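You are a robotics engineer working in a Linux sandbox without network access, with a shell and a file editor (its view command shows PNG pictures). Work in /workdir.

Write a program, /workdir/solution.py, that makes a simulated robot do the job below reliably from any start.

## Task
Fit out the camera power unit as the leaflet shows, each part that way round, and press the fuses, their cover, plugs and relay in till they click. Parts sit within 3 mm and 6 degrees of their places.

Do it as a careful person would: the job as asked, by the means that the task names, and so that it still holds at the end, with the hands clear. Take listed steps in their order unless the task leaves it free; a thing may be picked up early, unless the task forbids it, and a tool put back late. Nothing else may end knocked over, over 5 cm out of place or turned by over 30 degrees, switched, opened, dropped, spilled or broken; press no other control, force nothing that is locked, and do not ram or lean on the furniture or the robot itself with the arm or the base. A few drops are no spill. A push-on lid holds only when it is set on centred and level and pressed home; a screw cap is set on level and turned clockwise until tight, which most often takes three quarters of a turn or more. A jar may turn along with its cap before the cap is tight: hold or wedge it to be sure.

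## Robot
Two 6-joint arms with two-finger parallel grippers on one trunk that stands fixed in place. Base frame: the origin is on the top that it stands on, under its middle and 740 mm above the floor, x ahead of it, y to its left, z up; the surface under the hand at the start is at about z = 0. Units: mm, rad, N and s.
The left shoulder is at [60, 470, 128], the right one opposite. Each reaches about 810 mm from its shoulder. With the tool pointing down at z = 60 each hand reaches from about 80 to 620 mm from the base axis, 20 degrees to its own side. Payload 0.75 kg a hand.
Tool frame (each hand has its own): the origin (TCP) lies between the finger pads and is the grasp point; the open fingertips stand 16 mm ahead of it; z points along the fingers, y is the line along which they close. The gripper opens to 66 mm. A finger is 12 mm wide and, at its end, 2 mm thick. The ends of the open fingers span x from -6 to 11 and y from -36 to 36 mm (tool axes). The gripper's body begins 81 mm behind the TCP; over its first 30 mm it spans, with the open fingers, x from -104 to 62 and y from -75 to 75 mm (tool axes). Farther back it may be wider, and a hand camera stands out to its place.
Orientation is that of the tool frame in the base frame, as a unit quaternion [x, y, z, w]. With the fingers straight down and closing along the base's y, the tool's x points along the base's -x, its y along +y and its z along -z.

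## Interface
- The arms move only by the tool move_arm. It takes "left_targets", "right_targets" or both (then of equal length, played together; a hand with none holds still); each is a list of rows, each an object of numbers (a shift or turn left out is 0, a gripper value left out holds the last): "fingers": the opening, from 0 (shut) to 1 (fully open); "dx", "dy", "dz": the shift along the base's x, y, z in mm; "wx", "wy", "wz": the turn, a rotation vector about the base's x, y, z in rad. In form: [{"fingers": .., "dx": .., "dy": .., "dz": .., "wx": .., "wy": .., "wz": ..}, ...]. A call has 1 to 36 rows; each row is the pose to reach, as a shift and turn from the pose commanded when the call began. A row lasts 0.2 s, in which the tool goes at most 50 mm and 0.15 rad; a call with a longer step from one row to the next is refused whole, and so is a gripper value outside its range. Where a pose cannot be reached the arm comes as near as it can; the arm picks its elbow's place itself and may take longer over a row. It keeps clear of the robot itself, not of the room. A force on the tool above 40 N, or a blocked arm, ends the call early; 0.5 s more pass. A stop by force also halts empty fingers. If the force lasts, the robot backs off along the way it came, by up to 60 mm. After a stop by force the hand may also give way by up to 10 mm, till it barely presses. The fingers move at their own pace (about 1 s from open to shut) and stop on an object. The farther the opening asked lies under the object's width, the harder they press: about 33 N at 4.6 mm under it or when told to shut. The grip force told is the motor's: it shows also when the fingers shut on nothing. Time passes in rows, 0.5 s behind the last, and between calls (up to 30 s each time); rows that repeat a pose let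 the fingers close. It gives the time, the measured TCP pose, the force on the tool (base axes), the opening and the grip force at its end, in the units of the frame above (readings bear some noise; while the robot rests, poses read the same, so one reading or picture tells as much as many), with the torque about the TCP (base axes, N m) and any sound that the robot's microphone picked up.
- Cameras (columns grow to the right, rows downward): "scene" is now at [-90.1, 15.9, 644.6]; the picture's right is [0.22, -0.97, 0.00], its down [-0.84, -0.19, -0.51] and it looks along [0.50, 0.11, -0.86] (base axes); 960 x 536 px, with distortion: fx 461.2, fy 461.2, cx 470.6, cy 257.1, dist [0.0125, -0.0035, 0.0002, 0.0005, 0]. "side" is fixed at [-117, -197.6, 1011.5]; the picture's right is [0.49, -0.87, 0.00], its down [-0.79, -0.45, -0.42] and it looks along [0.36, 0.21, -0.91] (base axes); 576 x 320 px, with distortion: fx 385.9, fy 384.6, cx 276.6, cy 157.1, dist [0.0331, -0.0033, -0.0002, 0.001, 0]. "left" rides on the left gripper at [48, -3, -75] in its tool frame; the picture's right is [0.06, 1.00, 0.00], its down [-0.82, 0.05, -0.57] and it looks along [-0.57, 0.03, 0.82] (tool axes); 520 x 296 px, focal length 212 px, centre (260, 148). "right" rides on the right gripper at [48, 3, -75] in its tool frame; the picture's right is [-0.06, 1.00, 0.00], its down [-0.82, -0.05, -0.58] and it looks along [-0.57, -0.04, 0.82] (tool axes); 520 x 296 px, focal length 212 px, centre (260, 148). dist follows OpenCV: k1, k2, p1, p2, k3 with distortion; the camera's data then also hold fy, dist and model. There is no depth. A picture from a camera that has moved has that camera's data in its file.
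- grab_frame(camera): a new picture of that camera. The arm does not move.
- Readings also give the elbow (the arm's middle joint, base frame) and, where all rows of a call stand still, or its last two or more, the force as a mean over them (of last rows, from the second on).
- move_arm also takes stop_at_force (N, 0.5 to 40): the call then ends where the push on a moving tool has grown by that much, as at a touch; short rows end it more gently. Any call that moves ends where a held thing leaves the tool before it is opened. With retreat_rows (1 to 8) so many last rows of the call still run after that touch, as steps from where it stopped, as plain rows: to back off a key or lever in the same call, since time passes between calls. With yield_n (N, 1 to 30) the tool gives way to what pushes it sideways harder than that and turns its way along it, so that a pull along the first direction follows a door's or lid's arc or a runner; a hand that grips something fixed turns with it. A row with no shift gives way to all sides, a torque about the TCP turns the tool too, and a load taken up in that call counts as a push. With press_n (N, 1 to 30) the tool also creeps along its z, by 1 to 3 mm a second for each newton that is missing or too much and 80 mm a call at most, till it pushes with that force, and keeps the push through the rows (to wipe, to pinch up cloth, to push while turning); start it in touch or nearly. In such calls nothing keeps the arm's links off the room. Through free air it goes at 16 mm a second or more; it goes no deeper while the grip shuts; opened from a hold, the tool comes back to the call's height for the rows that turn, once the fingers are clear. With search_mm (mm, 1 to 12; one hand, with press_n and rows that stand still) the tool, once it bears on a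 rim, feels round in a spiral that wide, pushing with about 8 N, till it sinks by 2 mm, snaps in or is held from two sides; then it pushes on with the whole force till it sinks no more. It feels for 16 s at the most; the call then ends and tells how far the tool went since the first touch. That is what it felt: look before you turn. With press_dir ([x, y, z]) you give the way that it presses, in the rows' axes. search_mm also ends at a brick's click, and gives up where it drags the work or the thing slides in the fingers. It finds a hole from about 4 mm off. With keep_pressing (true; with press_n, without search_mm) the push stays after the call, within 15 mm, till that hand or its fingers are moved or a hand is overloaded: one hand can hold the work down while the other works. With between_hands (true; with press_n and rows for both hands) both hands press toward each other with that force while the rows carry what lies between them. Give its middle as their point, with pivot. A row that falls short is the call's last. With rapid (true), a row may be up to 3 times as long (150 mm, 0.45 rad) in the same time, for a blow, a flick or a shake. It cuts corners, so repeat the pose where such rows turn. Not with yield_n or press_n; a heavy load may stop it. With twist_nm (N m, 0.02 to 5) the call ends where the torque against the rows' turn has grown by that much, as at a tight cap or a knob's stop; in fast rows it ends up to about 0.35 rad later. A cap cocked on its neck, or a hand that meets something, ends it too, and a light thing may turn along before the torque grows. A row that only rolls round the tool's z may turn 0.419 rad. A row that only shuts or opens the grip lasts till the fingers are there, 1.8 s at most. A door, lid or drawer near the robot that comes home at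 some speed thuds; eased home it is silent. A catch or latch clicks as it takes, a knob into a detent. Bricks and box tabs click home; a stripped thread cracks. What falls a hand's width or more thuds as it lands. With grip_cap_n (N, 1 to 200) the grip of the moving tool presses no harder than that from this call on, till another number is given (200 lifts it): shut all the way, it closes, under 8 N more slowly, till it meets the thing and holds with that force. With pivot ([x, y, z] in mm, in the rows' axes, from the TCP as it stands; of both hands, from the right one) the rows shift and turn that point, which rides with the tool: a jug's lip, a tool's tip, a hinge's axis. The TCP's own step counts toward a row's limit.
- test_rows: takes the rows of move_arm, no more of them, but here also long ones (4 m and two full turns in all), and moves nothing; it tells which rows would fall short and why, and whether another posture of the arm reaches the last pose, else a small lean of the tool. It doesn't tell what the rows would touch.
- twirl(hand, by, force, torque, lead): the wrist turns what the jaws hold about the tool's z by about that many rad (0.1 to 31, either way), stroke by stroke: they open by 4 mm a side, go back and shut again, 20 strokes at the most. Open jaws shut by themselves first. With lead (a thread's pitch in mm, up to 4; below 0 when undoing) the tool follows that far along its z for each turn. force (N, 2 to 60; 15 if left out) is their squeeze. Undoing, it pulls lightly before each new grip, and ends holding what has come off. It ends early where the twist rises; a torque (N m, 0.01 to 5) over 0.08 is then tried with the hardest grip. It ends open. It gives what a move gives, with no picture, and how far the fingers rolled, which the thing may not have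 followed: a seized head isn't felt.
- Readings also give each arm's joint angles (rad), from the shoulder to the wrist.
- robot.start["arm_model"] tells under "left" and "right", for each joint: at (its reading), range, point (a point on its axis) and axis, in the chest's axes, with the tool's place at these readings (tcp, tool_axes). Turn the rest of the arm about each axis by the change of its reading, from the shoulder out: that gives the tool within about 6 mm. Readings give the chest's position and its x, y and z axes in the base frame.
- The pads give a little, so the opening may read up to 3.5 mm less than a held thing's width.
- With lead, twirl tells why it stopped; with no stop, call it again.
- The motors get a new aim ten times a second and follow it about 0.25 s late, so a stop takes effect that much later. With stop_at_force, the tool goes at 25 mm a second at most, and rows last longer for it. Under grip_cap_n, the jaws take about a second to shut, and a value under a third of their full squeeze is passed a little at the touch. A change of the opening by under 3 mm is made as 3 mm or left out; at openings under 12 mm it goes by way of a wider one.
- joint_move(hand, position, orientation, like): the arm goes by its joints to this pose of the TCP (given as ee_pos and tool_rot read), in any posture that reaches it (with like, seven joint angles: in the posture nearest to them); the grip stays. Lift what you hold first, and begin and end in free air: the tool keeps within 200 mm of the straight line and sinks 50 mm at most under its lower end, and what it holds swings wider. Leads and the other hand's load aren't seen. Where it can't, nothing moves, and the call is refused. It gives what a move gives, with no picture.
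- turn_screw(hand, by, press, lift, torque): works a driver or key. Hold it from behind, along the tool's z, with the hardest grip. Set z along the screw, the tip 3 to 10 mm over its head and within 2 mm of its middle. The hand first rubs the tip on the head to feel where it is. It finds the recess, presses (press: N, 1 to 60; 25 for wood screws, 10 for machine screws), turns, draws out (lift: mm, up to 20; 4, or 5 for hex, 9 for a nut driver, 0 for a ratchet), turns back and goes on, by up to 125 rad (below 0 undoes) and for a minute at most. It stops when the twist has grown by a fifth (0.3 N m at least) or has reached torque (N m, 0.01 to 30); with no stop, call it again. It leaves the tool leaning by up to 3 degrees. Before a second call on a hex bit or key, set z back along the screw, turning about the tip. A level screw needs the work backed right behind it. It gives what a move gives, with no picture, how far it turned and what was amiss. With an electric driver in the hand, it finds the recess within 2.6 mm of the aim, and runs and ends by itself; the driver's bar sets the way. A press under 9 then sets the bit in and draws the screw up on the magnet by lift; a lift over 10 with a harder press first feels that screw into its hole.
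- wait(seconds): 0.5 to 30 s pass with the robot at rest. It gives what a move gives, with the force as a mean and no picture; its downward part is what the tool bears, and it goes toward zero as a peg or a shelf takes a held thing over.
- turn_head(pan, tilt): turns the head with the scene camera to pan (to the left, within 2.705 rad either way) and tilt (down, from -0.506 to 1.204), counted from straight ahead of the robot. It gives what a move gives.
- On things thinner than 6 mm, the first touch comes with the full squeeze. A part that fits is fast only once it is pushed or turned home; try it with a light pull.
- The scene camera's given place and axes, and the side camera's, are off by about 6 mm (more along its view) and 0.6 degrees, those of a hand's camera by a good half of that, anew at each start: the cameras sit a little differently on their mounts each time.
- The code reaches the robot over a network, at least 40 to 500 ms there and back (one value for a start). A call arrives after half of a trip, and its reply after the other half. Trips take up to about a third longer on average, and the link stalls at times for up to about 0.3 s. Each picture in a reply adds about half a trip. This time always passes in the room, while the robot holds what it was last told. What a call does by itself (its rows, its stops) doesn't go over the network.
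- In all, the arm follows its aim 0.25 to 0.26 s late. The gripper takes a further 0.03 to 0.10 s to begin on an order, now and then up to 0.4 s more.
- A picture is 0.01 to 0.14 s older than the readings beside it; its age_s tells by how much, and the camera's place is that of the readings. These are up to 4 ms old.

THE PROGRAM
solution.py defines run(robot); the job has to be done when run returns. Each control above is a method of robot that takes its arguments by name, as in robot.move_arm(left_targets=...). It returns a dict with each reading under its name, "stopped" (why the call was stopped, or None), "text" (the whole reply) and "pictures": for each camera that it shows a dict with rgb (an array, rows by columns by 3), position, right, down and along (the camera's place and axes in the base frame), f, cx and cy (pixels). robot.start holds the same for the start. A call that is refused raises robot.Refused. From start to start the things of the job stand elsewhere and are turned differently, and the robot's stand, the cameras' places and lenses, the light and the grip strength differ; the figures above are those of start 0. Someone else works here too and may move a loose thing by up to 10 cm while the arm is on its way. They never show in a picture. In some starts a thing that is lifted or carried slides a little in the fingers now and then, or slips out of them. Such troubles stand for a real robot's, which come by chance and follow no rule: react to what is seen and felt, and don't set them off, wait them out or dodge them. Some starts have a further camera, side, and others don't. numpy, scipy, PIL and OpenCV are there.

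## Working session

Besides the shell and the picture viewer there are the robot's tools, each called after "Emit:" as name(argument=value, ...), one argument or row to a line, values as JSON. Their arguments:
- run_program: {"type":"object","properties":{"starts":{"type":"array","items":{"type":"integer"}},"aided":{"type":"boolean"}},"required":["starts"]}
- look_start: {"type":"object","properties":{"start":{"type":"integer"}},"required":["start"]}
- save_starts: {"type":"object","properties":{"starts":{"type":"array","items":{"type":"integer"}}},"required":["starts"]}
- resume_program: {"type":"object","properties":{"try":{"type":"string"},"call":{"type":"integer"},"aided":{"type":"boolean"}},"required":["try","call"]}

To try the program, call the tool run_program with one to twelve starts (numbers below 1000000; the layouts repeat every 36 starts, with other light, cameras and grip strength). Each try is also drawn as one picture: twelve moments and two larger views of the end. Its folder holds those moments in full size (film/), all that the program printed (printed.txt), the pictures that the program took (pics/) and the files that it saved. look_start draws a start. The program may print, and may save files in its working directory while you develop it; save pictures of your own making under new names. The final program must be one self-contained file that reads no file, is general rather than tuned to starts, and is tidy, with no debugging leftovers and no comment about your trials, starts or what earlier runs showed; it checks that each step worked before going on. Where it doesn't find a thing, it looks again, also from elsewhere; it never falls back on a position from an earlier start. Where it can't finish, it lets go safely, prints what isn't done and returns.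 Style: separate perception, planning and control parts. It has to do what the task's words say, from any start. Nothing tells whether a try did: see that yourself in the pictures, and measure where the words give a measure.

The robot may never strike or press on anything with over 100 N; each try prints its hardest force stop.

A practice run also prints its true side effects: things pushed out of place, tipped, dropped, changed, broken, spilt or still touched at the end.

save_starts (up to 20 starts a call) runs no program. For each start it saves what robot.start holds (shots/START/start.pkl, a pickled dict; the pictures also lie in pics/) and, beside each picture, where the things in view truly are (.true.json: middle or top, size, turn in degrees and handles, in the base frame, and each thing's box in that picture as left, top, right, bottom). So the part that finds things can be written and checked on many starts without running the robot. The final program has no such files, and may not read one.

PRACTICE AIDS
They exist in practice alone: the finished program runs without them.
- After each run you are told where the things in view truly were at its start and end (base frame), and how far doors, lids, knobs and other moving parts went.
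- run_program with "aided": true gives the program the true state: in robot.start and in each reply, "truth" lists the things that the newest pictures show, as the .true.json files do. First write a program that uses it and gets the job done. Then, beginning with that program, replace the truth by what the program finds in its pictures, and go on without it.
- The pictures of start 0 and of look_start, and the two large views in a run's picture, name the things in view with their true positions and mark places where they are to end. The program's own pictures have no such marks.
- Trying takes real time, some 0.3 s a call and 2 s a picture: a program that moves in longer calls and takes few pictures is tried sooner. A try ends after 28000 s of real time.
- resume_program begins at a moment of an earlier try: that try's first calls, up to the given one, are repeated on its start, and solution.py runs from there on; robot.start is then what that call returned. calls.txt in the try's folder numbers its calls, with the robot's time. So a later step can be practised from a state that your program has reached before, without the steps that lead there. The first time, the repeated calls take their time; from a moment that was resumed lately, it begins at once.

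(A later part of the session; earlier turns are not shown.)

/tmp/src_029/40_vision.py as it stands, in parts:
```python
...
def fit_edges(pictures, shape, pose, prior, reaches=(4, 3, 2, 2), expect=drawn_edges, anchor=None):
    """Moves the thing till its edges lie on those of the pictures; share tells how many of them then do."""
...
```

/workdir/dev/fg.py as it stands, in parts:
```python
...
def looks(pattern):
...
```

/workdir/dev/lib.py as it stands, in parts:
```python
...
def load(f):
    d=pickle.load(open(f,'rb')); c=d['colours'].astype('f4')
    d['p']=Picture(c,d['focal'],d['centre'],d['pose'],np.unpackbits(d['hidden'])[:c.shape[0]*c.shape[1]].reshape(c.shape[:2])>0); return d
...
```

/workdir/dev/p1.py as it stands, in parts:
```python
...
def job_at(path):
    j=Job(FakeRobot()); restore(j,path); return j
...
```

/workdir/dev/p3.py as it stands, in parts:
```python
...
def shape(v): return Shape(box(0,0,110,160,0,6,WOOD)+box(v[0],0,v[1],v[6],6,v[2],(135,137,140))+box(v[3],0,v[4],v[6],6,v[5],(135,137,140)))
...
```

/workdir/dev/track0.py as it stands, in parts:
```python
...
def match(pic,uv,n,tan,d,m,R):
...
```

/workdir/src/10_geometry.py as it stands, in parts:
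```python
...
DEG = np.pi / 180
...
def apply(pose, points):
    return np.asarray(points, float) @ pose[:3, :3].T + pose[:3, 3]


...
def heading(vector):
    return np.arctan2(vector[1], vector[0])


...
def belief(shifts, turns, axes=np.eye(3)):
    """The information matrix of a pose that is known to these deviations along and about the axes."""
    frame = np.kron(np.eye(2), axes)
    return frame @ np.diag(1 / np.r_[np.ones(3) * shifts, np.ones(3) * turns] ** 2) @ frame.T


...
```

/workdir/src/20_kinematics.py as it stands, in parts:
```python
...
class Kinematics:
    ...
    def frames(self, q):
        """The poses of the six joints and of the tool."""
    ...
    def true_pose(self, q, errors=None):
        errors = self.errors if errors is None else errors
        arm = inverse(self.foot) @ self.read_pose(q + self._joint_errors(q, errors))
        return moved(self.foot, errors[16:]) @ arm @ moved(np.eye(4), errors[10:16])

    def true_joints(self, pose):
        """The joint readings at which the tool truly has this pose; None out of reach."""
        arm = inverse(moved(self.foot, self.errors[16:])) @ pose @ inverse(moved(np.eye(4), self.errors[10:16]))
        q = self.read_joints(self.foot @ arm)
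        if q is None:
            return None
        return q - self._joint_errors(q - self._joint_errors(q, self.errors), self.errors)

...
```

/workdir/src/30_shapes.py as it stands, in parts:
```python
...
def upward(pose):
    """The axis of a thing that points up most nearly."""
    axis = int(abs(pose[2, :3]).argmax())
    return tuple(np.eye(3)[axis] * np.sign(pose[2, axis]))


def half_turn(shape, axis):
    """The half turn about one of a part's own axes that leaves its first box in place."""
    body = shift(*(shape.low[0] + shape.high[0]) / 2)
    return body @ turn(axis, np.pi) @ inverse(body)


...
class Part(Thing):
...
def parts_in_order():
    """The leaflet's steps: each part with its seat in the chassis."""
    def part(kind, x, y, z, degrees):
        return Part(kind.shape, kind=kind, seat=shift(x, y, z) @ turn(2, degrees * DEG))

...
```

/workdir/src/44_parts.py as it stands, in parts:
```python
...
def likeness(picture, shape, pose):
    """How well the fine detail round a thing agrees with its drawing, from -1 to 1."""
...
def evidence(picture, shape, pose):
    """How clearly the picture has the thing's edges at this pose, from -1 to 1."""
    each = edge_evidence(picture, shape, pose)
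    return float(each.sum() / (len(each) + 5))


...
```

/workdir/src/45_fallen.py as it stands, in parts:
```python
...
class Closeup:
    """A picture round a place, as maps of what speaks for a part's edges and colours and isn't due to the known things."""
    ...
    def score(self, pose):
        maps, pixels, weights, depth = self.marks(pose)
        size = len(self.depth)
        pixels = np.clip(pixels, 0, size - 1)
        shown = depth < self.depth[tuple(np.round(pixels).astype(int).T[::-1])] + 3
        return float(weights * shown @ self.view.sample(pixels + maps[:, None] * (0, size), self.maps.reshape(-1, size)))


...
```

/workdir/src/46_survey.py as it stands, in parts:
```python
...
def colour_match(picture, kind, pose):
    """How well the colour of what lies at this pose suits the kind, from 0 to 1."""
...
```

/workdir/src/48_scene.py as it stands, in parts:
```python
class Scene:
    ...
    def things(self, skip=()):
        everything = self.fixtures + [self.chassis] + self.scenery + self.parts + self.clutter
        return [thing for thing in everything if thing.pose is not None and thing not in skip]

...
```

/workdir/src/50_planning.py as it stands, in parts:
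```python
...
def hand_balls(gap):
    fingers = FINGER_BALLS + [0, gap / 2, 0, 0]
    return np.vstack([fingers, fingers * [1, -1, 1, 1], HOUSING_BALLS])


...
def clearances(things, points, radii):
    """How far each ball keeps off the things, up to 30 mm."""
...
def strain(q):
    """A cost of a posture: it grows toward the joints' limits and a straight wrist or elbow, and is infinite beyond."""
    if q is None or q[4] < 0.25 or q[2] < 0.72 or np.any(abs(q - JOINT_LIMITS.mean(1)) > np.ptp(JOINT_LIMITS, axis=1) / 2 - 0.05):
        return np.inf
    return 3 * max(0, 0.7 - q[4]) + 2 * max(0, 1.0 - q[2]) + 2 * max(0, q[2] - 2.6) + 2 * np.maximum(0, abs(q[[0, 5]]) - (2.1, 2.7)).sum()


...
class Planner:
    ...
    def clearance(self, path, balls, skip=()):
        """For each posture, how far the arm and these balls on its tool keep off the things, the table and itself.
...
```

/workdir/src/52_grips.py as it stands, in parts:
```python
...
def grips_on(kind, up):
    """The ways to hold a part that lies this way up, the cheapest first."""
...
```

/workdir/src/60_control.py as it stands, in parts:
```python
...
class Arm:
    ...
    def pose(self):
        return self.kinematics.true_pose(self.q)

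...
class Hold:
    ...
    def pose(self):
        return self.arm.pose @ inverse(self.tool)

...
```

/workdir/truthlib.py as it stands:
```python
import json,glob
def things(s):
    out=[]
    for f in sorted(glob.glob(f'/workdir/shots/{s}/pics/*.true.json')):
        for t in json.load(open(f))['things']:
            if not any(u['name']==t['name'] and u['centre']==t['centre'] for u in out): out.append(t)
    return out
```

View /workdir/view/a.png

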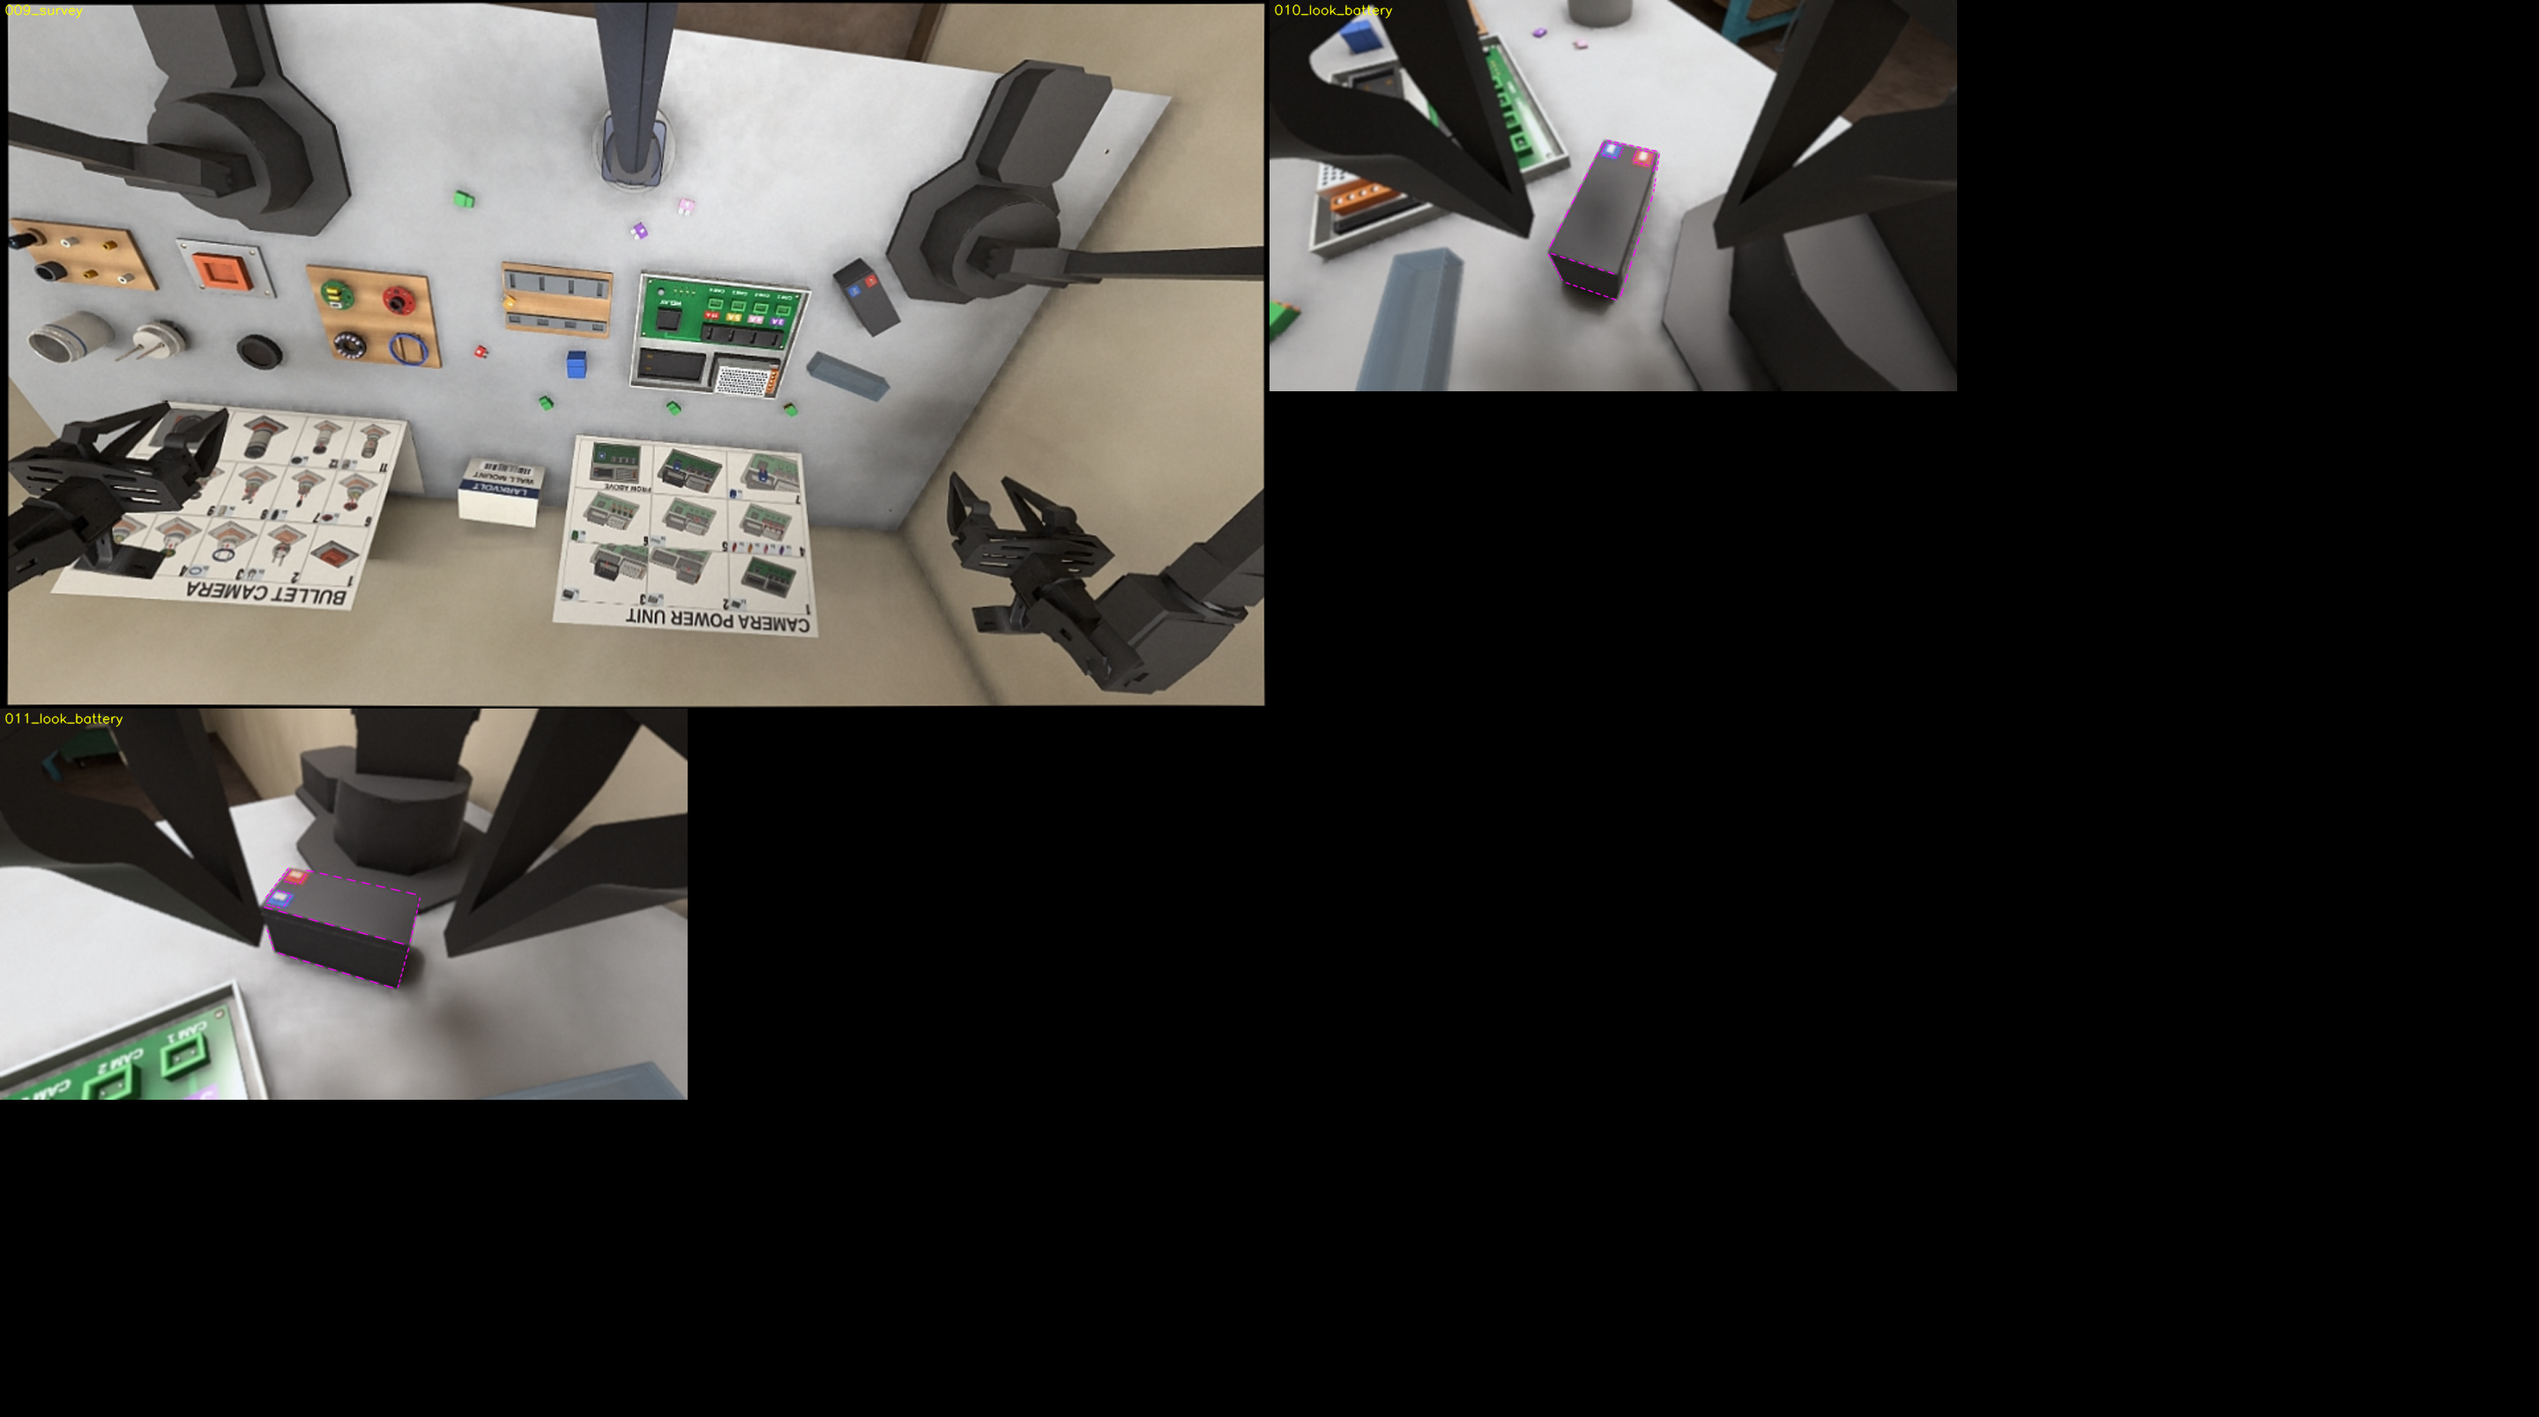

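```bash
cd /workdir; export OMP_NUM_THREADS=1; cat > dev/x2.py <<'E'
from p1 import *
j=job_at('runs/032_start31/keep/state_61.pkl'); part=j.scene.parts[1]
part.pose=load('runs/032_start31/keep/011_look_battery.pkl')['items'][0][1]
pl=j.cell.planners['left']; k=pl.kinematics
print('errors',k.errors[:6])
for g in grips_on(part.kind,upward(part.pose)):
    T=part.pose@g.pose; q=k.true_joints(T)
    if q is None: continue
    out=[]
    if strain(q)<np.inf:
        for gap in (g.width+5,):
            balls=hand_balls(gap); frames=k.frames(q); shoulder,elbow=frames[1][:3,3],frames[2][:3,3]
            hand=apply(k.true_pose(q),balls[:,:3]); read=apply(frames[-1],balls[:,:3])
            ua=(np.linalg.norm(hand[:,None]-np.linspace(elbow,shoulder,8)[2:],axis=2).min(1)-48-balls[:,3]).min()
            foot=(np.maximum(np.linalg.norm((read-shoulder)[:,:2],axis=1)-112,read[:,2]-84)-balls[:,3]).min()
            out=[round(ua,1),round(foot,1),round(clearances(j.scene.things([part]),hand,balls[:,3]).min(),1),round(pl.clearance([q],balls,[part])[0],1)]
    print(round(g.depth,1),round(g.cost,1),g.up,T[:3,2].round(2),q.round(2),round(strain(q),1),out)
E
python3 dev/x2.py; grep -A12 '^--- 31' layouts.txt | head -4; python3 - <<'E'
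import re,numpy as np
cur=None
for l in open('/workdir/layouts.txt'):
    if l.startswith('---'): cur=l.split()[1]; continue
    m=re.match(r'\s+(.*?) \[(.*?)\] \[(.*?)\] (\S+)',l)
    if m and any(w in m[1] for w in ('supply','battery','fuse','plug','relay')) and 'stand' not in m[1]:
        c=np.array(eval(m[2])); r=np.hypot(c[0]-60,c[1]-470); r2=np.hypot(c[0]-60,c[1]+470)
        if r<200 or r2<200: print(cur,m[1],c,m[4],round(r),round(r2))
E
```

```text
errors [-0.   -0.    0.01 -0.03  0.   -0.  ]
22.0 0.0 (np.float64(0.0), np.float64(0.0), np.float64(1.0)) [-0.01  0.02 -1.  ] [ 0.88 -0.48  2.67  0.02  0.97 -1.48] 0.1 [np.float64(28.4), np.float64(-5.6), np.float64(14.1), np.float64(-5.6)]
22.0 0.0 (np.float64(0.0), np.float64(0.0), np.float64(1.0)) [-0.01  0.02 -1.  ] [ 0.83 -0.48  2.67  0.02  0.97  1.61] 0.1 [np.float64(28.3), np.float64(-4.9), np.float64(14.1), np.float64(-4.9)]
22.0 0.6 (np.float64(0.0), np.float64(0.0), np.float64(1.0)) [-0.2  -0.16 -0.97] [ 0.55 -0.45  2.67  0.31  1.02 -1.98] 0.1 [np.float64(28.4), np.float64(-6.0), np.float64(14.1), np.float64(-6.0)]
22.0 0.6 (np.float64(0.0), np.float64(0.0), np.float64(1.0)) [ 0.17  0.2  -0.96] [ 1.19 -0.4   2.65 -0.25  1.03 -1.01] 0.1 [np.float64(29.5), np.float64(-6.9), np.float64(15.8), np.float64(-6.9)]
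22.0 0.6 (np.float64(0.0), np.float64(0.0), np.float64(1.0)) [ 0.17  0.2  -0.96] [ 1.15 -0.42  2.65 -0.26  1.04  2.08] 0.1 [np.float64(28.9), np.float64(-6.7), np.float64(15.8), np.float64(-6.7)]
22.0 0.6 (np.float64(0.0), np.float64(0.0), np.float64(1.0)) [-0.2  -0.16 -0.97] [ 0.51 -0.43  2.67  0.31  1.02  1.12] 0.1 [np.float64(28.6), np.float64(-7.1), np.float64(13.8), np.float64(-7.1)]
22.0 1.2 (np.float64(0.0), np.float64(0.0), np.float64(1.0)) [-0.37 -0.33 -0.87] [ 0.28 -0.31  2.65  0.51  1.14 -2.36] 0.1 [np.float64(29.3), np.float64(-6.4), np.float64(15.3), np.float64(-6.4)]
22.0 1.2 (np.float64(0.0), np.float64(0.0), np.float64(1.0)) [ 0.35  0.37 -0.86] [ 1.43 -0.24  2.62 -0.43  1.15 -0.68] 0.0 [np.float64(35.4), np.float64(-7.4), np.float64(15.6), np.float64(-7.4)]
22.0 1.2 (np.float64(0.0), np.float64(0.0), np.float64(1.0)) [ 0.35  0.37 -0.86] [ 1.39 -0.27  2.62 -0.43  1.16  2.43] 0.0 [np.float64(33.4), np.float64(-5.6), np.float64(15.6), np.float64(-5.6)]
22.0 1.2 (np.float64(0.0), np.float64(0.0), np.float64(1.0)) [-0.37 -0.33 -0.87] [ 0.25 -0.28  2.64  0.5   1.13  0.75] 0.1 [np.float64(30.2), np.float64(-8.5), np.float64(16.6), np.float64(-8.5)]
22.0 1.6 (np.float64(0.0), np.float64(0.0), np.float64(1.0)) [ 0.45  0.46 -0.76] [ 1.53 -0.11  2.59 -0.5   1.24 -0.52] 0.0 [np.float64(41.2), np.float64(-6.8), np.float64(14.4), np.float64(-6.8)]
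22.0 1.6 (np.float64(0.0), np.float64(0.0), np.float64(1.0)) [-0.47 -0.43 -0.77] [ 0.13 -0.15  2.62  0.58  1.21  0.57] 0.0 [np.float64(33.9), np.float64(-6.7), np.float64(16.0), np.float64(-6.7)]
14.3 2.0 (np.float64(0.0), np.float64(0.0), np.float64(1.0)) [-0.01  0.02 -1.  ] [ 0.88 -0.5   2.66  0.02  1.   -1.48] 0.1 [np.float64(29.1), np.float64(-4.9), np.float64(19.4), np.float64(-4.9)]
14.3 2.0 (np.float64(0.0), np.float64(0.0), np.float64(1.0)) [-0.01  0.02 -1.  ] [ 0.83 -0.5   2.66  0.02  1.01  1.61] 0.1 [np.float64(29.0), np.float64(-4.7), np.float64(19.4), np.float64(-4.7)]
14.3 2.6 (np.float64(0.0), np.float64(0.0), np.float64(1.0)) [-0.2  -0.16 -0.97] [ 0.54 -0.47  2.65  0.31  1.06 -1.97] 0.1 [np.float64(29.3), np.float64(-3.1), np.float64(19.1), np.float64(-3.1)]
14.3 2.6 (np.float64(0.0), np.float64(0.0), np.float64(1.0)) [ 0.17  0.2  -0.96] [ 1.2  -0.43  2.64 -0.25  1.07 -1.02] 0.1 [np.float64(30.6), np.float64(-4.0), np.float64(21.5), np.float64(-4.0)]
14.3 2.6 (np.float64(0.0), np.float64(0.0), np.float64(1.0)) [ 0.17  0.2  -0.96] [ 1.16 -0.44  2.64 -0.25  1.08  2.08] 0.1 [np.float64(30.1), np.float64(-4.1), np.float64(21.5), np.float64(-4.1)]
14.3 2.6 (np.float64(0.0), np.float64(0.0), np.float64(1.0)) [-0.2  -0.16 -0.97] [ 0.5  -0.45  2.65  0.3   1.06  1.13] 0.1 [np.float64(29.5), np.float64(-2.9), np.float64(18.6), np.float64(-2.9)]
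14.3 3.2 (np.float64(0.0), np.float64(0.0), np.float64(1.0)) [-0.37 -0.33 -0.87] [ 0.27 -0.33  2.63  0.5   1.18 -2.35] 0.1 [np.float64(30.6), np.float64(-4.8), np.float64(19.3), np.float64(-4.8)]
14.3 3.2 (np.float64(0.0), np.float64(0.0), np.float64(1.0)) [ 0.35  0.37 -0.86] [ 1.43 -0.27  2.6  -0.42  1.19 -0.69] 0.0 [np.float64(36.8), np.float64(-3.3), np.float64(21.4), np.float64(-3.3)]
14.3 3.2 (np.float64(0.0), np.float64(0.0), np.float64(1.0)) [ 0.35  0.37 -0.86] [ 1.4  -0.29  2.6  -0.42  1.2   2.42] 0.0 [np.float64(35.0), np.float64(-4.3), np.float64(21.4), np.float64(-4.3)]
14.3 3.2 (np.float64(0.0), np.float64(0.0), np.float64(1.0)) [-0.37 -0.33 -0.87] [ 0.24 -0.3   2.63  0.49  1.17  0.77] 0.1 [np.float64(31.3), np.float64(-3.1), np.float64(20.4), np.float64(-3.1)]
14.3 3.6 (np.float64(0.0), np.float64(0.0), np.float64(1.0)) [ 0.45  0.46 -0.76] [ 1.54 -0.13  2.57 -0.48  1.27 -0.53] 0.0 [np.float64(42.9), np.float64(-4.9), np.float64(20.5), np.float64(-4.9)]
14.3 3.6 (np.float64(0.0), np.float64(0.0), np.float64(1.0)) [-0.47 -0.43 -0.77] [ 0.12 -0.17  2.61  0.56  1.25  0.59] 0.0 [np.float64(35.1), np.float64(-5.1), np.float64(20.6), np.float64(-5.1)]
--- 31 ['scene', 'right', 'left', 'side'] [0.272, 1.084] [-95.6  18.  644. ] [309.9, 339.2, 308.2] [395.7, -470.1, 204.8]
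    supply module [259.0, 509.0, 17.0] [99.0, 52.0, 34.0] 13.0 0 
    backup battery [161.0, 353.0, 26.0] [97.0, 43.0, 52.0] -136.0 0 
    purple fuse [109.0, 16.0, 3.0] [5.0, 19.0, 19.0] -53.0 90 
2 supply module [238. 414.  17.] 153.0 187 902
5 supply module [ 69. 294.  17.] 138.0 176 764
8 supply module [174. 308.  17.] 161.0 198 786
8 backup battery [255. 427.  26.] -123.0 200 918
12 output plug [ 118. -291.    6.] 155.0 763 188
13 supply module [ 45. 310.  17.] -86.0 161 780
17 supply module [176. 343.  17.] -79.0 172 821
18 supply module [131. 293.  17.] 34.0 191 766
20 supply module [201. 354.  17.] -102.0 183 836
25 supply module [ 69. 306.  17.] 148.0 164 776
29 supply module [ 73. 271.  17.] -39.0 199 741
29 fuse cover [259. 467.  14.] 9.0 199 958
31 backup battery [161. 353.  26.] -136.0 155 829
33 backup battery [225. 405.  26.] 7.0 177 890
33 purple fuse [134. 352.   3.] 106.0 139 825
35 supply module [ 90. 308.  17.] 121.0 165 779
```

```bash
cd /workdir; for r in runs/028_* runs/029_* runs/030_* runs/031_*; do echo "$r $(grep -c TROUBLE $r/trace.txt) $(grep -c 'passed its limit' $r/trace.txt) $(grep VERDICT $r/trace.txt | cut -c1-140)"; done; cat dev/feas.py | head -60; cat dev/r3.py | head -50
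```

```text
runs/028_start1 2 0 
runs/028_start11 8 4 
runs/028_start13 8 0 
runs/028_start14 0 0 
runs/028_start2 7 0 
runs/028_start3 0 0 
runs/028_start4 2 0 
runs/028_start7 10 9 
runs/029_start0 8 0  969  145  39 VERDICT BAD 12: supply [-94.   6.  14.] y0 t30; battery [ 56. 275.  -6.] y156 t0; purple fuse [ -35. -494.  -19.] y51 t90
runs/029_start10 8 16 2283 1062 249 VERDICT BAD 2: plug [-1. 33. -0.] y0 t0; relay [295. -32. -17.] y43 t90
runs/029_start11 10 1 1140  463 146 VERDICT BAD 9: pink fuse [-29. -84. -10.] y-89 t90; orange fuse [ -20. -309.  -13.] y-65 t90; red fuse [ 102. -306.  -19.] y57
runs/029_start12 9 0  886  143  39 VERDICT BAD 11: battery [-34. 273.  -6.] y8 t0; purple fuse [   2. -255.  -13.] y-64 t90; pink fuse [-141.   -9.  -19.] y-4 t9
runs/029_start13 16 0  315   32   2 VERDICT BAD 12: supply [-324.  150.   -6.] y4 t0; battery [-97. 263.  -6.] y72 t0; purple fuse [-137. -428.  -19.] y60 t90
runs/029_start15 9 0  453  140  29 VERDICT BAD 10: purple fuse [ 183. -217.  -19.] y89 t90; pink fuse [-123.  -74.  -19.] y56 t90; orange fuse [  68. -313.  -19.
runs/029_start2 3 0 1661  924 200 VERDICT GOOD
runs/029_start5 13 0 1637  909 221 VERDICT BAD 7: red fuse [-160.  -72.  -12.] y-89 t0; fuse cover [ 89. 295. -10.] y1 t0; plug [-88. -38. -18.] y-66 t90
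runs/029_start6 15 2 2017  884 248 VERDICT BAD 10: purple fuse [ 0. -0.  4.] y0 t2; pink fuse [-0.  0.  3.] y-1 t2; orange fuse [ 0. -0.  3.] y0 t2
runs/029_start7 1 0 1649  840 197 VERDICT GOOD
runs/029_start8 3 0 1538  827 193 VERDICT GOOD
runs/029_start9 3 0 1591  817 191 VERDICT GOOD
runs/030_start13 0 0 
runs/030_start16 0 0 
runs/030_start17 1 0 
runs/030_start18 2 0 
runs/030_start19 0 0 
runs/030_start20 18 0 
runs/030_start21 0 0 
runs/030_start22 3 2 
runs/030_start23 2 0 
runs/030_start24 2 1 
runs/030_start25 0 0 
runs/030_start26 0 0 
runs/031_start0   
"""feas.py seed starts... : offline planning of whole layouts from truth"""
from lib import *
from truthlib import things as TT
NM={'supply':'supply module','battery':'backup battery','plug':'output plug','relay':'blue relay'}
VERBOSE[0]=False
def world(s,rng):
    T=TT(s); sc=Scene(); left=list(T); miss=[]
    g=lambda n: next((t for t in T if t['name']==n),None)
    ch=g('power unit chassis'); c=ch['centre'] if ch else [313,200] ; sc.chassis.pose=shift(c[0],c[1])
    t=g('fuse stand')
    if t: sc.scenery.append(Thing(STAND,shift(*t['centre'][:2])@turn(2,t['yaw']*DEG+np.pi/2),0))
    t=g('leaflet'); sc.scenery.append(Thing(LEAFLET,(shift(*t['centre'][:2])@turn(2,t['yaw']*DEG+np.pi/2)@shift(-96) if t else shift(c[0]+220,c[1]+30))@LEAFLET_LEAN,6))
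    sc.scenery.append(Thing(Shape(box(0,0,170,160,0,8,WOOD)+box(0,0,148,138,8,32,WOOD)),shift(c[0]+25,c[1]-520),2))
    sc.scenery.append(Thing(Shape(box(300,50,1500,100,0,900,WHITE)),shift(0,c[1]+485),8))
    for p in sc.parts:
        t=next((t for t in left if t['name']==NM.get(p.kind.name,p.kind.name)),None)
        if t is None: miss.append(p.kind.name); continue
        left.remove(t); R=turn(2,t['yaw']*DEG)@(turn(1,t['tilt']*DEG) if p.kind.small else np.eye(4))
        if p.kind.name=='plug': R=turn(2,t['yaw']*DEG)@turn(0,t['tilt']*DEG)@turn(2,np.pi/2)
        p.pose=shift(*t['centre'])@R@shift(*-p.shape.centre); p.doubt=2
        if t['tilt'] in (0,90) and t['centre'][2]<p.shape.size.min()/2+1.5: p.pose=shift(z=-apply(p.pose,p.shape.corners)[:,2].min())@p.pose
    pl={}
    for side in ('left','right'):
        k=Kinematics(side); k.errors=k.USUAL_ERRORS+np.r_[rng.normal(size=6)*[.015,.015,.015,.04,.03,.04],np.zeros(16)]; pl[side]=Planner(k,sc)
    return sc,pl,miss
def play(s,seed):
    sc,pl,miss=world(s,np.random.default_rng(seed*100+s)); out=[]; ch=sc.chassis.pose
    for p in sc.parts:
        if p.pose is not None:
            p.doubt=0; note=''; at=p.centre
            for k in range(5):
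                t0=time.time(); m=Handling(pl,p,ch).next_move(['left','right']); t0=time.time()-t0; note+=' SLOW%d'%t0 if t0>12 else ''
                if m is None: note+=' NONE'; break
                P=pl[m.side]; vs=[v for f in (0,35) for v in P.views(p.centre,(145 if p.kind.small else 205)+f,skip=[p])] or P.views(p.centre,(215 if p.kind.small else 275),(-25,0,25,45),8.,[p])
                spread=min((a.toward@b.toward for a in vs for b in vs),default=9)
                note+=' %s%.1f'%(m.side[0],m.cost)+(' NOVIEW' if not vs else ' NARROW' if spread>.93 else '')
                if vs and P.route(vs[0].q,shift(z=m.grip.depth+14)@p.pose@m.grip.pose,hand_balls(66),5,34) is None: note+=' NOROUTE'
                if m.place is None: break
                p.pose=m.place
            else: note+=' LOOP'
            if any(x.isupper() for x in note) or k>1 or m.cost>3.5: out.append('%s(%d %d)%s'%(p.kind.name[:4],*at[:2],note))
        p.pose=ch@p.seat; p.doubt=0; p.seated=True
    print(s,ch[:2,3],'miss',len(miss),'|'.join(out),flush=True)
if __name__=='__main__':
    for s in map(int,sys.argv[2:]): play(s,int(sys.argv[1]))
from p1 import *
VERBOSE[0]=False
for run,call,k,idx,row in (('030_start22',176,37,2,29),('030_start24',176,44,7,13)):
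    st=[s for s in sorted(glob.glob(f'runs/{run}/keep/state_*'),key=lambda s:int(s.split('_')[-1][:-4])) if int(s.split('_')[-1][:-4])<=call]
    j=job_at(st[-1]); d=load(glob.glob(f'runs/{run}/keep/{k:03d}_*')[0]); part=j.scene.parts[idx]; part.pose=d['items'][0][1]; part.doubt=0
    s=load(sorted(f for f in glob.glob(f'runs/{run}/keep/*survey*') if int(os.path.basename(f)[:3])<k)[-1]); pose=part.pose; s['p'].pose=inverse(j.scene.camera_step)@s['p'].pose; j.scene.update(s['p']); part.pose=pose; part.doubt=0
    m=j.handling(part).next_move(['right']); pl=j.cell.planners['right']
    q0=pl.posture(shift(z=22)@pose@m.grip.pose); balls=np.vstack([hand_balls(18),load_balls(part.shape,m.grip.pose)])
    path=pl.route(q0,shift(z=14)@m.place@m.grip.pose,balls,12,24,[part]); print(run,m.cost,m.place[:3,3],len(path))
    for i,q in enumerate(path):
        if i%3==0 or i==row-1: 
            J=pl.kinematics.jacobian(q); J[:3]/=1000; w=np.sign(q-(path[i-1] if i else q0)); F=np.linalg.solve(J.T,w*np.array([0.44,4.3,2.3,.29,.5,.04]))
            print(i+1,q,pl.kinematics.true_pose(q)[:3,3].round(),np.linalg.norm(F[:3]).round())grep: runs/031_start0/trace.txt: No such file or directory
grep: runs/031_start0/trace.txt: No such file or directory
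grep: runs/031_start0/trace.txt: No such file or directory
```

```bash
cd /workdir; export OMP_NUM_THREADS=1; cat > dev/looks.py <<'E'
"""collects groups of look pictures with truth"""
from lib import *
NM={'supply':'supply module','battery':'backup battery','plug':'output plug','relay':'blue relay'}
if __name__=='__main__':
    groups=[]; K={p.kind.name:p.kind for p in parts_in_order()}
    for r in sorted(glob.glob('runs/02[3-9]_*')+glob.glob('runs/03*_*')):
        fs=sorted(glob.glob(r+'/keep/*_look_*')); cur=[]
        def flush():
            if len(cur)>=2: groups.append(list(cur))
        last=None
        for f in fs:
            n=int(os.path.basename(f)[:3]); d=pickle.load(open(f,'rb')); name,T=d['items'][0]
            same=last and n==last[0]+1 and name==last[1] and T is not None and last[2] is not None and np.allclose(T,last[2])
            if not same: flush(); cur=[]
            c=None if T is None else apply(T,K[name].shape.centre)
            ts=[t for t in d['truth'] or [] if t['name']==NM.get(name,name)]
            t=min(ts,key=lambda t:np.linalg.norm(np.array(t['centre'])-c)) if ts and c is not None else None
            cur.append((f,name,T,t)); last=(n,name,T)
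        flush()
    pickle.dump(groups,open('dev/looks.pkl','wb')); print(len(groups))
    import collections; print(collections.Counter(g[0][1] for g in groups))
    seen=collections.Counter()
    for g in groups:
        f,name,T,t=g[-1]
        if t and seen[name]<7 and name in ('red fuse','plug','relay','battery','supply') and np.random.rand()<.3:
            seen[name]+=1; print(name,t['yaw'],t.get('tilt'),(apply(T,K[name].shape.centre)-t['centre']).round(1),'x',round(heading(T[:3,0])*57.3),T[2,0].round(1),'y',round(heading(T[:3,1])*57.3),T[2,1].round(1),'z',round(heading(T[:3,2])*57.3),T[2,2].round(1), [k for k in t if k not in('name','centre','yaw','tilt')])
E
python3 dev/looks.py; df -h /workdir | tail -1
```

```text
1222
Counter({'plug': 352, 'purple fuse': 194, 'pink fuse': 138, 'red fuse': 123, 'orange fuse': 96, 'supply': 90, 'battery': 88, 'relay': 79, 'fuse cover': 62})
supply 82.0 0 [-0.4  3.   0.4] x -96 0.0 y -6 -0.0 z 69 1.0 ['size', 'foot_top_z']
red fuse 74.0 90 [ 9.8  5.  -0.8] x 0 -1.0 y -15 0.0 z -105 -0.0 ['size', 'foot_top_z']
red fuse 74.0 90 [ 9.8  5.2 -0.6] x 14 -1.0 y -14 0.0 z -104 -0.0 ['size', 'foot_top_z']
red fuse 74.0 90 [ 9.8  5.4 -0.4] x 109 -1.0 y -14 -0.0 z -104 -0.0 ['size', 'foot_top_z']
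red fuse 74.0 90 [ 9.9  5.2 -0.7] x 16 -1.0 y -14 0.0 z -104 -0.0 ['size', 'foot_top_z']
red fuse 74.0 90 [ 9.6  5.5 -0.4] x 108 -1.0 y -14 -0.0 z -104 -0.0 ['size', 'foot_top_z']
red fuse 74.0 90 [ 9.8  5.4 -0.4] x 104 -1.0 y -14 -0.0 z -104 -0.0 ['size', 'foot_top_z']
plug -90.0 90 [-7.6 -0.9 -0.1] x 145 -1.0 y -89 -0.0 z -179 0.0 ['size', 'foot_top_z']
plug -140.0 90 [-7.5 -0.   0.2] x 119 -1.0 y -138 -0.0 z 132 0.0 ['size', 'foot_top_z']
plug 83.0 90 [-7.1 -0.7  1.6] x -4 -1.0 y 83 0.0 z -7 0.1 ['size', 'foot_top_z']
plug -93.0 90 [-7.5  0.2  0.5] x -166 -1.0 y -93 0.0 z 177 0.0 ['size', 'foot_top_z']
plug -93.0 90 [-7.5 -1.   0.5] x -150 -1.0 y -93 0.0 z 177 0.1 ['size', 'foot_top_z']
relay -27.0 90 [-7.6 -0.9 -0.2] x -111 -1.0 y -118 0.0 z 152 -0.0 ['size', 'foot_top_z']
supply 138.0 0 [-1.4 -0.4  7.9] x -42 -0.0 y 48 0.0 z -71 1.0 ['size', 'foot_top_z']
supply 161.0 0 [ 4.4 -1.4  0.8] x -19 0.0 y 71 -0.0 z 118 1.0 ['size', 'foot_top_z']
battery -67.0 0 [-0.3  3.6  0.9] x -66 0.0 y 24 0.0 z -174 1.0 ['size', 'foot_top_z']
battery -169.0 0 [-1.1  9.9  0.1] x -168 0.0 y -78 0.0 z 56 1.0 ['size', 'foot_top_z']
red fuse -8.0 90 [ 3.5  1.3 -1.1] x 31 -1.0 y -97 -0.0 z 173 -0.0 ['size', 'foot_top_z']
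plug 34.0 90 [ 5.1  1.6 -0.6] x 31 -1.0 y 34 0.0 z -56 0.0 ['size', 'foot_top_z']
relay 113.0 90 [ 3.5  2.  -0.6] x 54 -1.0 y 24 0.0 z -66 -0.0 ['size', 'foot_top_z']
relay -180.0 90 [ 3.2  2.6 -0.8] x -23 -1.0 y 90 -0.0 z 0 0.0 ['size', 'foot_top_z']
supply -107.0 0 [ 2.  -0.4  0.1] x 73 0.0 y 163 0.0 z -32 1.0 ['size', 'foot_top_z']
battery -123.0 0 [ 4.4 -1.2  0.2] x -123 0.0 y -33 -0.0 z 38 1.0 ['size', 'foot_top_z']
plug -26.0 90 [ 4.9 -1.3  0.2] x -83 -1.0 y -26 0.0 z -116 0.0 ['size', 'foot_top_z']
relay 180.0 90 [ 4.8 -0.8 -0.8] x 56 -1.0 y 90 0.0 z 0 0.0 ['size', 'foot_top_z']
relay 145.0 90 [ 5.   1.9 -0.5] x 76 -1.0 y 55 0.0 z -35 -0.0 ['size', 'foot_top_z']
relay 180.0 90 [ 4.5  1.1 -1.5] x -61 -1.0 y 89 -0.0 z -1 0.0 ['size', 'foot_top_z']
supply -120.0 0 [-2.5 -1.5  0.7] x 59 0.0 y 149 -0.0 z -172 1.0 ['size', 'foot_top_z']
battery -105.0 90 [ 0.  -1.3 -4.5] x -105 -0.0 y -15 -0.0 z -90 1.0 ['size', 'foot_top_z']
battery -105.0 90 [ 0.3 -1.2 -4.5] x -105 -0.0 y -15 0.0 z -131 1.0 ['size', 'foot_top_z']
supply -86.0 0 [ 321.4 -411.7  -19.1] x 179 0.0 y -91 0.0 z 80 1.0 ['size', 'foot_top_z']
battery -103.0 0 [ 3.8 -4.2 -0.1] x -104 0.0 y -14 0.0 z 124 1.0 ['size', 'foot_top_z']
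relay 177.0 90 [4.8 2.9 0.1] x 4 -1.0 y 88 0.0 z -2 0.0 ['size', 'foot_top_z']
supply -68.0 0 [ 1.1 -2.  -0. ] x 112 0.0 y -158 0.0 z -2 1.0 ['size', 'foot_top_z']
battery -129.0 0 [-3.4 -0.1  0. ] x -129 0.0 y -39 0.0 z 94 1.0 ['size', 'foot_top_z']
/dev/vda        252G   21G   61G  26% /
```

```bash
cd /workdir; export OMP_NUM_THREADS=1; cat > dev/flip.py <<'E'
from lib import *
from multiprocessing import Pool
VERBOSE[0]=False
K={p.kind.name:p.kind for p in parts_in_order()}
def wrap(a): return (a+180)%360-180
def truthful(name,T,t):
    """the right way round of T, or None if unknown"""
    sh=K[name].shape; up=int(abs(T[2,:3]).argmax())
    if t is None or np.linalg.norm(apply(T,sh.centre)-t['centre'])>18 or abs(T[2,up])<.9: return None
    if name in('supply','battery'):
        if up!=2 or t['tilt']>20 or T[2,2]<0: return None
        err=wrap(heading(T[:3,0])/DEG-t['yaw']-(180 if name=='supply' else 0))
    else:
        if up!=0 or abs(t['tilt']-90)>25: return None
        err=wrap(heading(T[:3,2])/DEG-t['yaw']-(-90 if name=='plug' else 180))
    return T if abs(err)<25 else T@half_turn(sh,up) if abs(err)>155 else None
def work(g):
    f,name,T,t=g[-1]
    if name=='fuse cover' or T is None: return
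    P=truthful(name,T,t)
    if P is None: return
    kind=K[name]; sh=kind.shape; pics=[load(x[0])['p'] for x in g]; up=int(abs(P[2,:3]).argmax())
    prior=belief(5,[0.12,0.12,0.2] if kind.small else [0.01,0.01,0.1]); out=[]
    cl=[Closeup(p,sh,apply(P,sh.centre),8,[]) for p in pics]
    for Q in (P,P@half_turn(sh,up)):
        F=fit_edges(pics,sh,Q,prior,(3,2,2)).pose
        G=fit_edges(pics,sh,F,prior,(2,2),edges_as_seen).pose
        out.append([[likeness(p,sh,F),evidence(p,sh,F),evidence(p,sh,G),c.score(F),c.score(G),colour_match(p,kind,F)] for p,c in zip(pics,cl)])
    return f,name,P is T,np.array(out)
if __name__=='__main__':
    G=pickle.load(open('dev/looks.pkl','rb'))
    with Pool(2) as p: R=[r for r in p.map(work,G,20) if r]
    pickle.dump(R,open('dev/flip.pkl','wb')); print(len(R))
E
time python3 dev/flip.py; cat > dev/flip2.py <<'E'
import pickle,numpy as np
R=pickle.load(open('dev/flip.pkl','rb')); np.set_printoptions(precision=2,suppress=True,linewidth=200)
for kind in ('fuse','plug','relay','supply','battery'):
    S=[r for r in R if kind in r[1]]; M=np.array([(r[3][0]-r[3][1]).mean(0) for r in S])
    print(kind,len(S),'wrong in run',sum(not r[2] for r in S))
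    for n,w in (('like',[1,0,0,0,0]),('evF',[0,1,0,0,0]),('evG',[0,0,1,0,0]),('clF',[0,0,0,1,0]),('clG',[0,0,0,0,1]),('like+evF',[1,1,0,0,0]),('like+evG',[1,0,1,0,0]),('like+clG',[1,0,0,0,.3])):
        m=M[:,:5]@w; print('   %-9s neg %d  lowest %s median %.2f'%(n,(m<0).sum(),np.sort(m)[:8],np.median(m)))
E
python3 dev/flip2.py
```

```text
1041
fuse 499 wrong in run 33
   like      neg 33  lowest [-0.13 -0.1  -0.09 -0.09 -0.09 -0.08 -0.08 -0.08] median 0.07
   evF       neg 23  lowest [-0.43 -0.39 -0.37 -0.34 -0.33 -0.33 -0.32 -0.3 ] median 0.30
   evG       neg 23  lowest [-0.47 -0.39 -0.38 -0.37 -0.33 -0.33 -0.33 -0.3 ] median 0.31
   clF       neg 21  lowest [-0.63 -0.52 -0.47 -0.47 -0.46 -0.43 -0.41 -0.4 ] median 0.37
   clG       neg 21  lowest [-0.65 -0.54 -0.46 -0.46 -0.46 -0.45 -0.41 -0.41] median 0.39
   like+evF  neg 23  lowest [-0.49 -0.41 -0.4  -0.4  -0.39 -0.39 -0.39 -0.38] median 0.38
   like+evG  neg 23  lowest [-0.53 -0.42 -0.42 -0.4  -0.4  -0.4  -0.4  -0.39] median 0.39
   like+clG  neg 21  lowest [-0.26 -0.22 -0.22 -0.21 -0.2  -0.2  -0.2  -0.2 ] median 0.19
plug 330 wrong in run 6
   like      neg 6  lowest [-0.49 -0.47 -0.43 -0.43 -0.37 -0.25  0.15  0.16] median 0.43
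   evF       neg 6  lowest [-0.46 -0.44 -0.41 -0.35 -0.34 -0.33  0.11  0.15] median 0.40
   evG       neg 6  lowest [-0.45 -0.44 -0.34 -0.34 -0.33 -0.33  0.09  0.12] median 0.40
   clF       neg 6  lowest [-1.03 -0.96 -0.95 -0.86 -0.79 -0.61  0.26  0.27] median 0.87
   clG       neg 6  lowest [-1.03 -0.98 -0.87 -0.85 -0.8  -0.62  0.22  0.26] median 0.86
   like+evF  neg 6  lowest [-0.96 -0.85 -0.81 -0.8  -0.77 -0.6   0.28  0.29] median 0.81
   like+evG  neg 6  lowest [-0.94 -0.81 -0.8  -0.77 -0.77 -0.58  0.25  0.29] median 0.81
   like+clG  neg 6  lowest [-0.79 -0.71 -0.69 -0.69 -0.68 -0.43  0.25  0.28] median 0.68
relay 71 wrong in run 0
   like      neg 0  lowest [0.02 0.04 0.05 0.05 0.05 0.05 0.06 0.06] median 0.09
   evF       neg 3  lowest [-0. -0. -0.  0.  0.  0.  0.  0.] median 0.03
   evG       neg 6  lowest [-0.01 -0.01 -0.   -0.   -0.   -0.    0.    0.  ] median 0.02
   clF       neg 0  lowest [0.02 0.04 0.04 0.04 0.04 0.05 0.07 0.07] median 0.15
   clG       neg 0  lowest [0.03 0.03 0.05 0.05 0.05 0.05 0.08 0.08] median 0.16
   like+evF  neg 0  lowest [0.05 0.06 0.07 0.07 0.08 0.08 0.08 0.08] median 0.12
   like+evG  neg 0  lowest [0.05 0.06 0.06 0.07 0.08 0.08 0.08 0.08] median 0.12
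   like+clG  neg 0  lowest [0.03 0.06 0.08 0.08 0.08 0.08 0.08 0.09] median 0.14
supply 75 wrong in run 0
   like      neg 0  lowest [0.07 0.07 0.08 0.09 0.12 0.12 0.12 0.12] median 0.18
   evF       neg 0  lowest [0.   0.02 0.07 0.1  0.11 0.13 0.13 0.13] median 0.18
   evG       neg 0  lowest [0.04 0.04 0.1  0.1  0.11 0.12 0.12 0.13] median 0.18
   clF       neg 4  lowest [-0.09 -0.05 -0.03 -0.02  0.07  0.07  0.1   0.1 ] median 0.30
   clG       neg 4  lowest [-0.09 -0.06 -0.03 -0.02  0.07  0.1   0.1   0.1 ] median 0.30
   like+evF  neg 0  lowest [0.07 0.11 0.2  0.22 0.23 0.26 0.26 0.27] median 0.37
   like+evG  neg 0  lowest [0.12 0.13 0.2  0.22 0.23 0.25 0.26 0.27] median 0.36
   like+clG  neg 0  lowest [0.11 0.13 0.18 0.19 0.2  0.2  0.2  0.21] median 0.27
battery 66 wrong in run 0
   like      neg 0  lowest [0.02 0.18 0.18 0.19 0.19 0.2  0.2  0.2 ] median 0.24
   evF       neg 1  lowest [-0.02  0.1   0.12  0.12  0.14  0.14  0.15  0.15] median 0.20
   evG       neg 1  lowest [-0.04  0.1   0.11  0.12  0.13  0.13  0.14  0.15] median 0.20
   clF       neg 17  lowest [-0.35 -0.27 -0.26 -0.25 -0.18 -0.11 -0.06 -0.04] median 0.19
   clG       neg 17  lowest [-0.35 -0.27 -0.25 -0.25 -0.18 -0.11 -0.07 -0.04] median 0.18
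   like+evF  neg 1  lowest [-0.    0.29  0.3   0.35  0.36  0.36  0.36  0.37] median 0.44
   like+evG  neg 1  lowest [-0.02  0.28  0.3   0.36  0.36  0.36  0.36  0.36] median 0.44
   like+clG  neg 0  lowest [0.07 0.14 0.14 0.14 0.18 0.18 0.19 0.2 ] median 0.29
real	1m8.597s
user	2m10.766s
sys	0m2.713s
```

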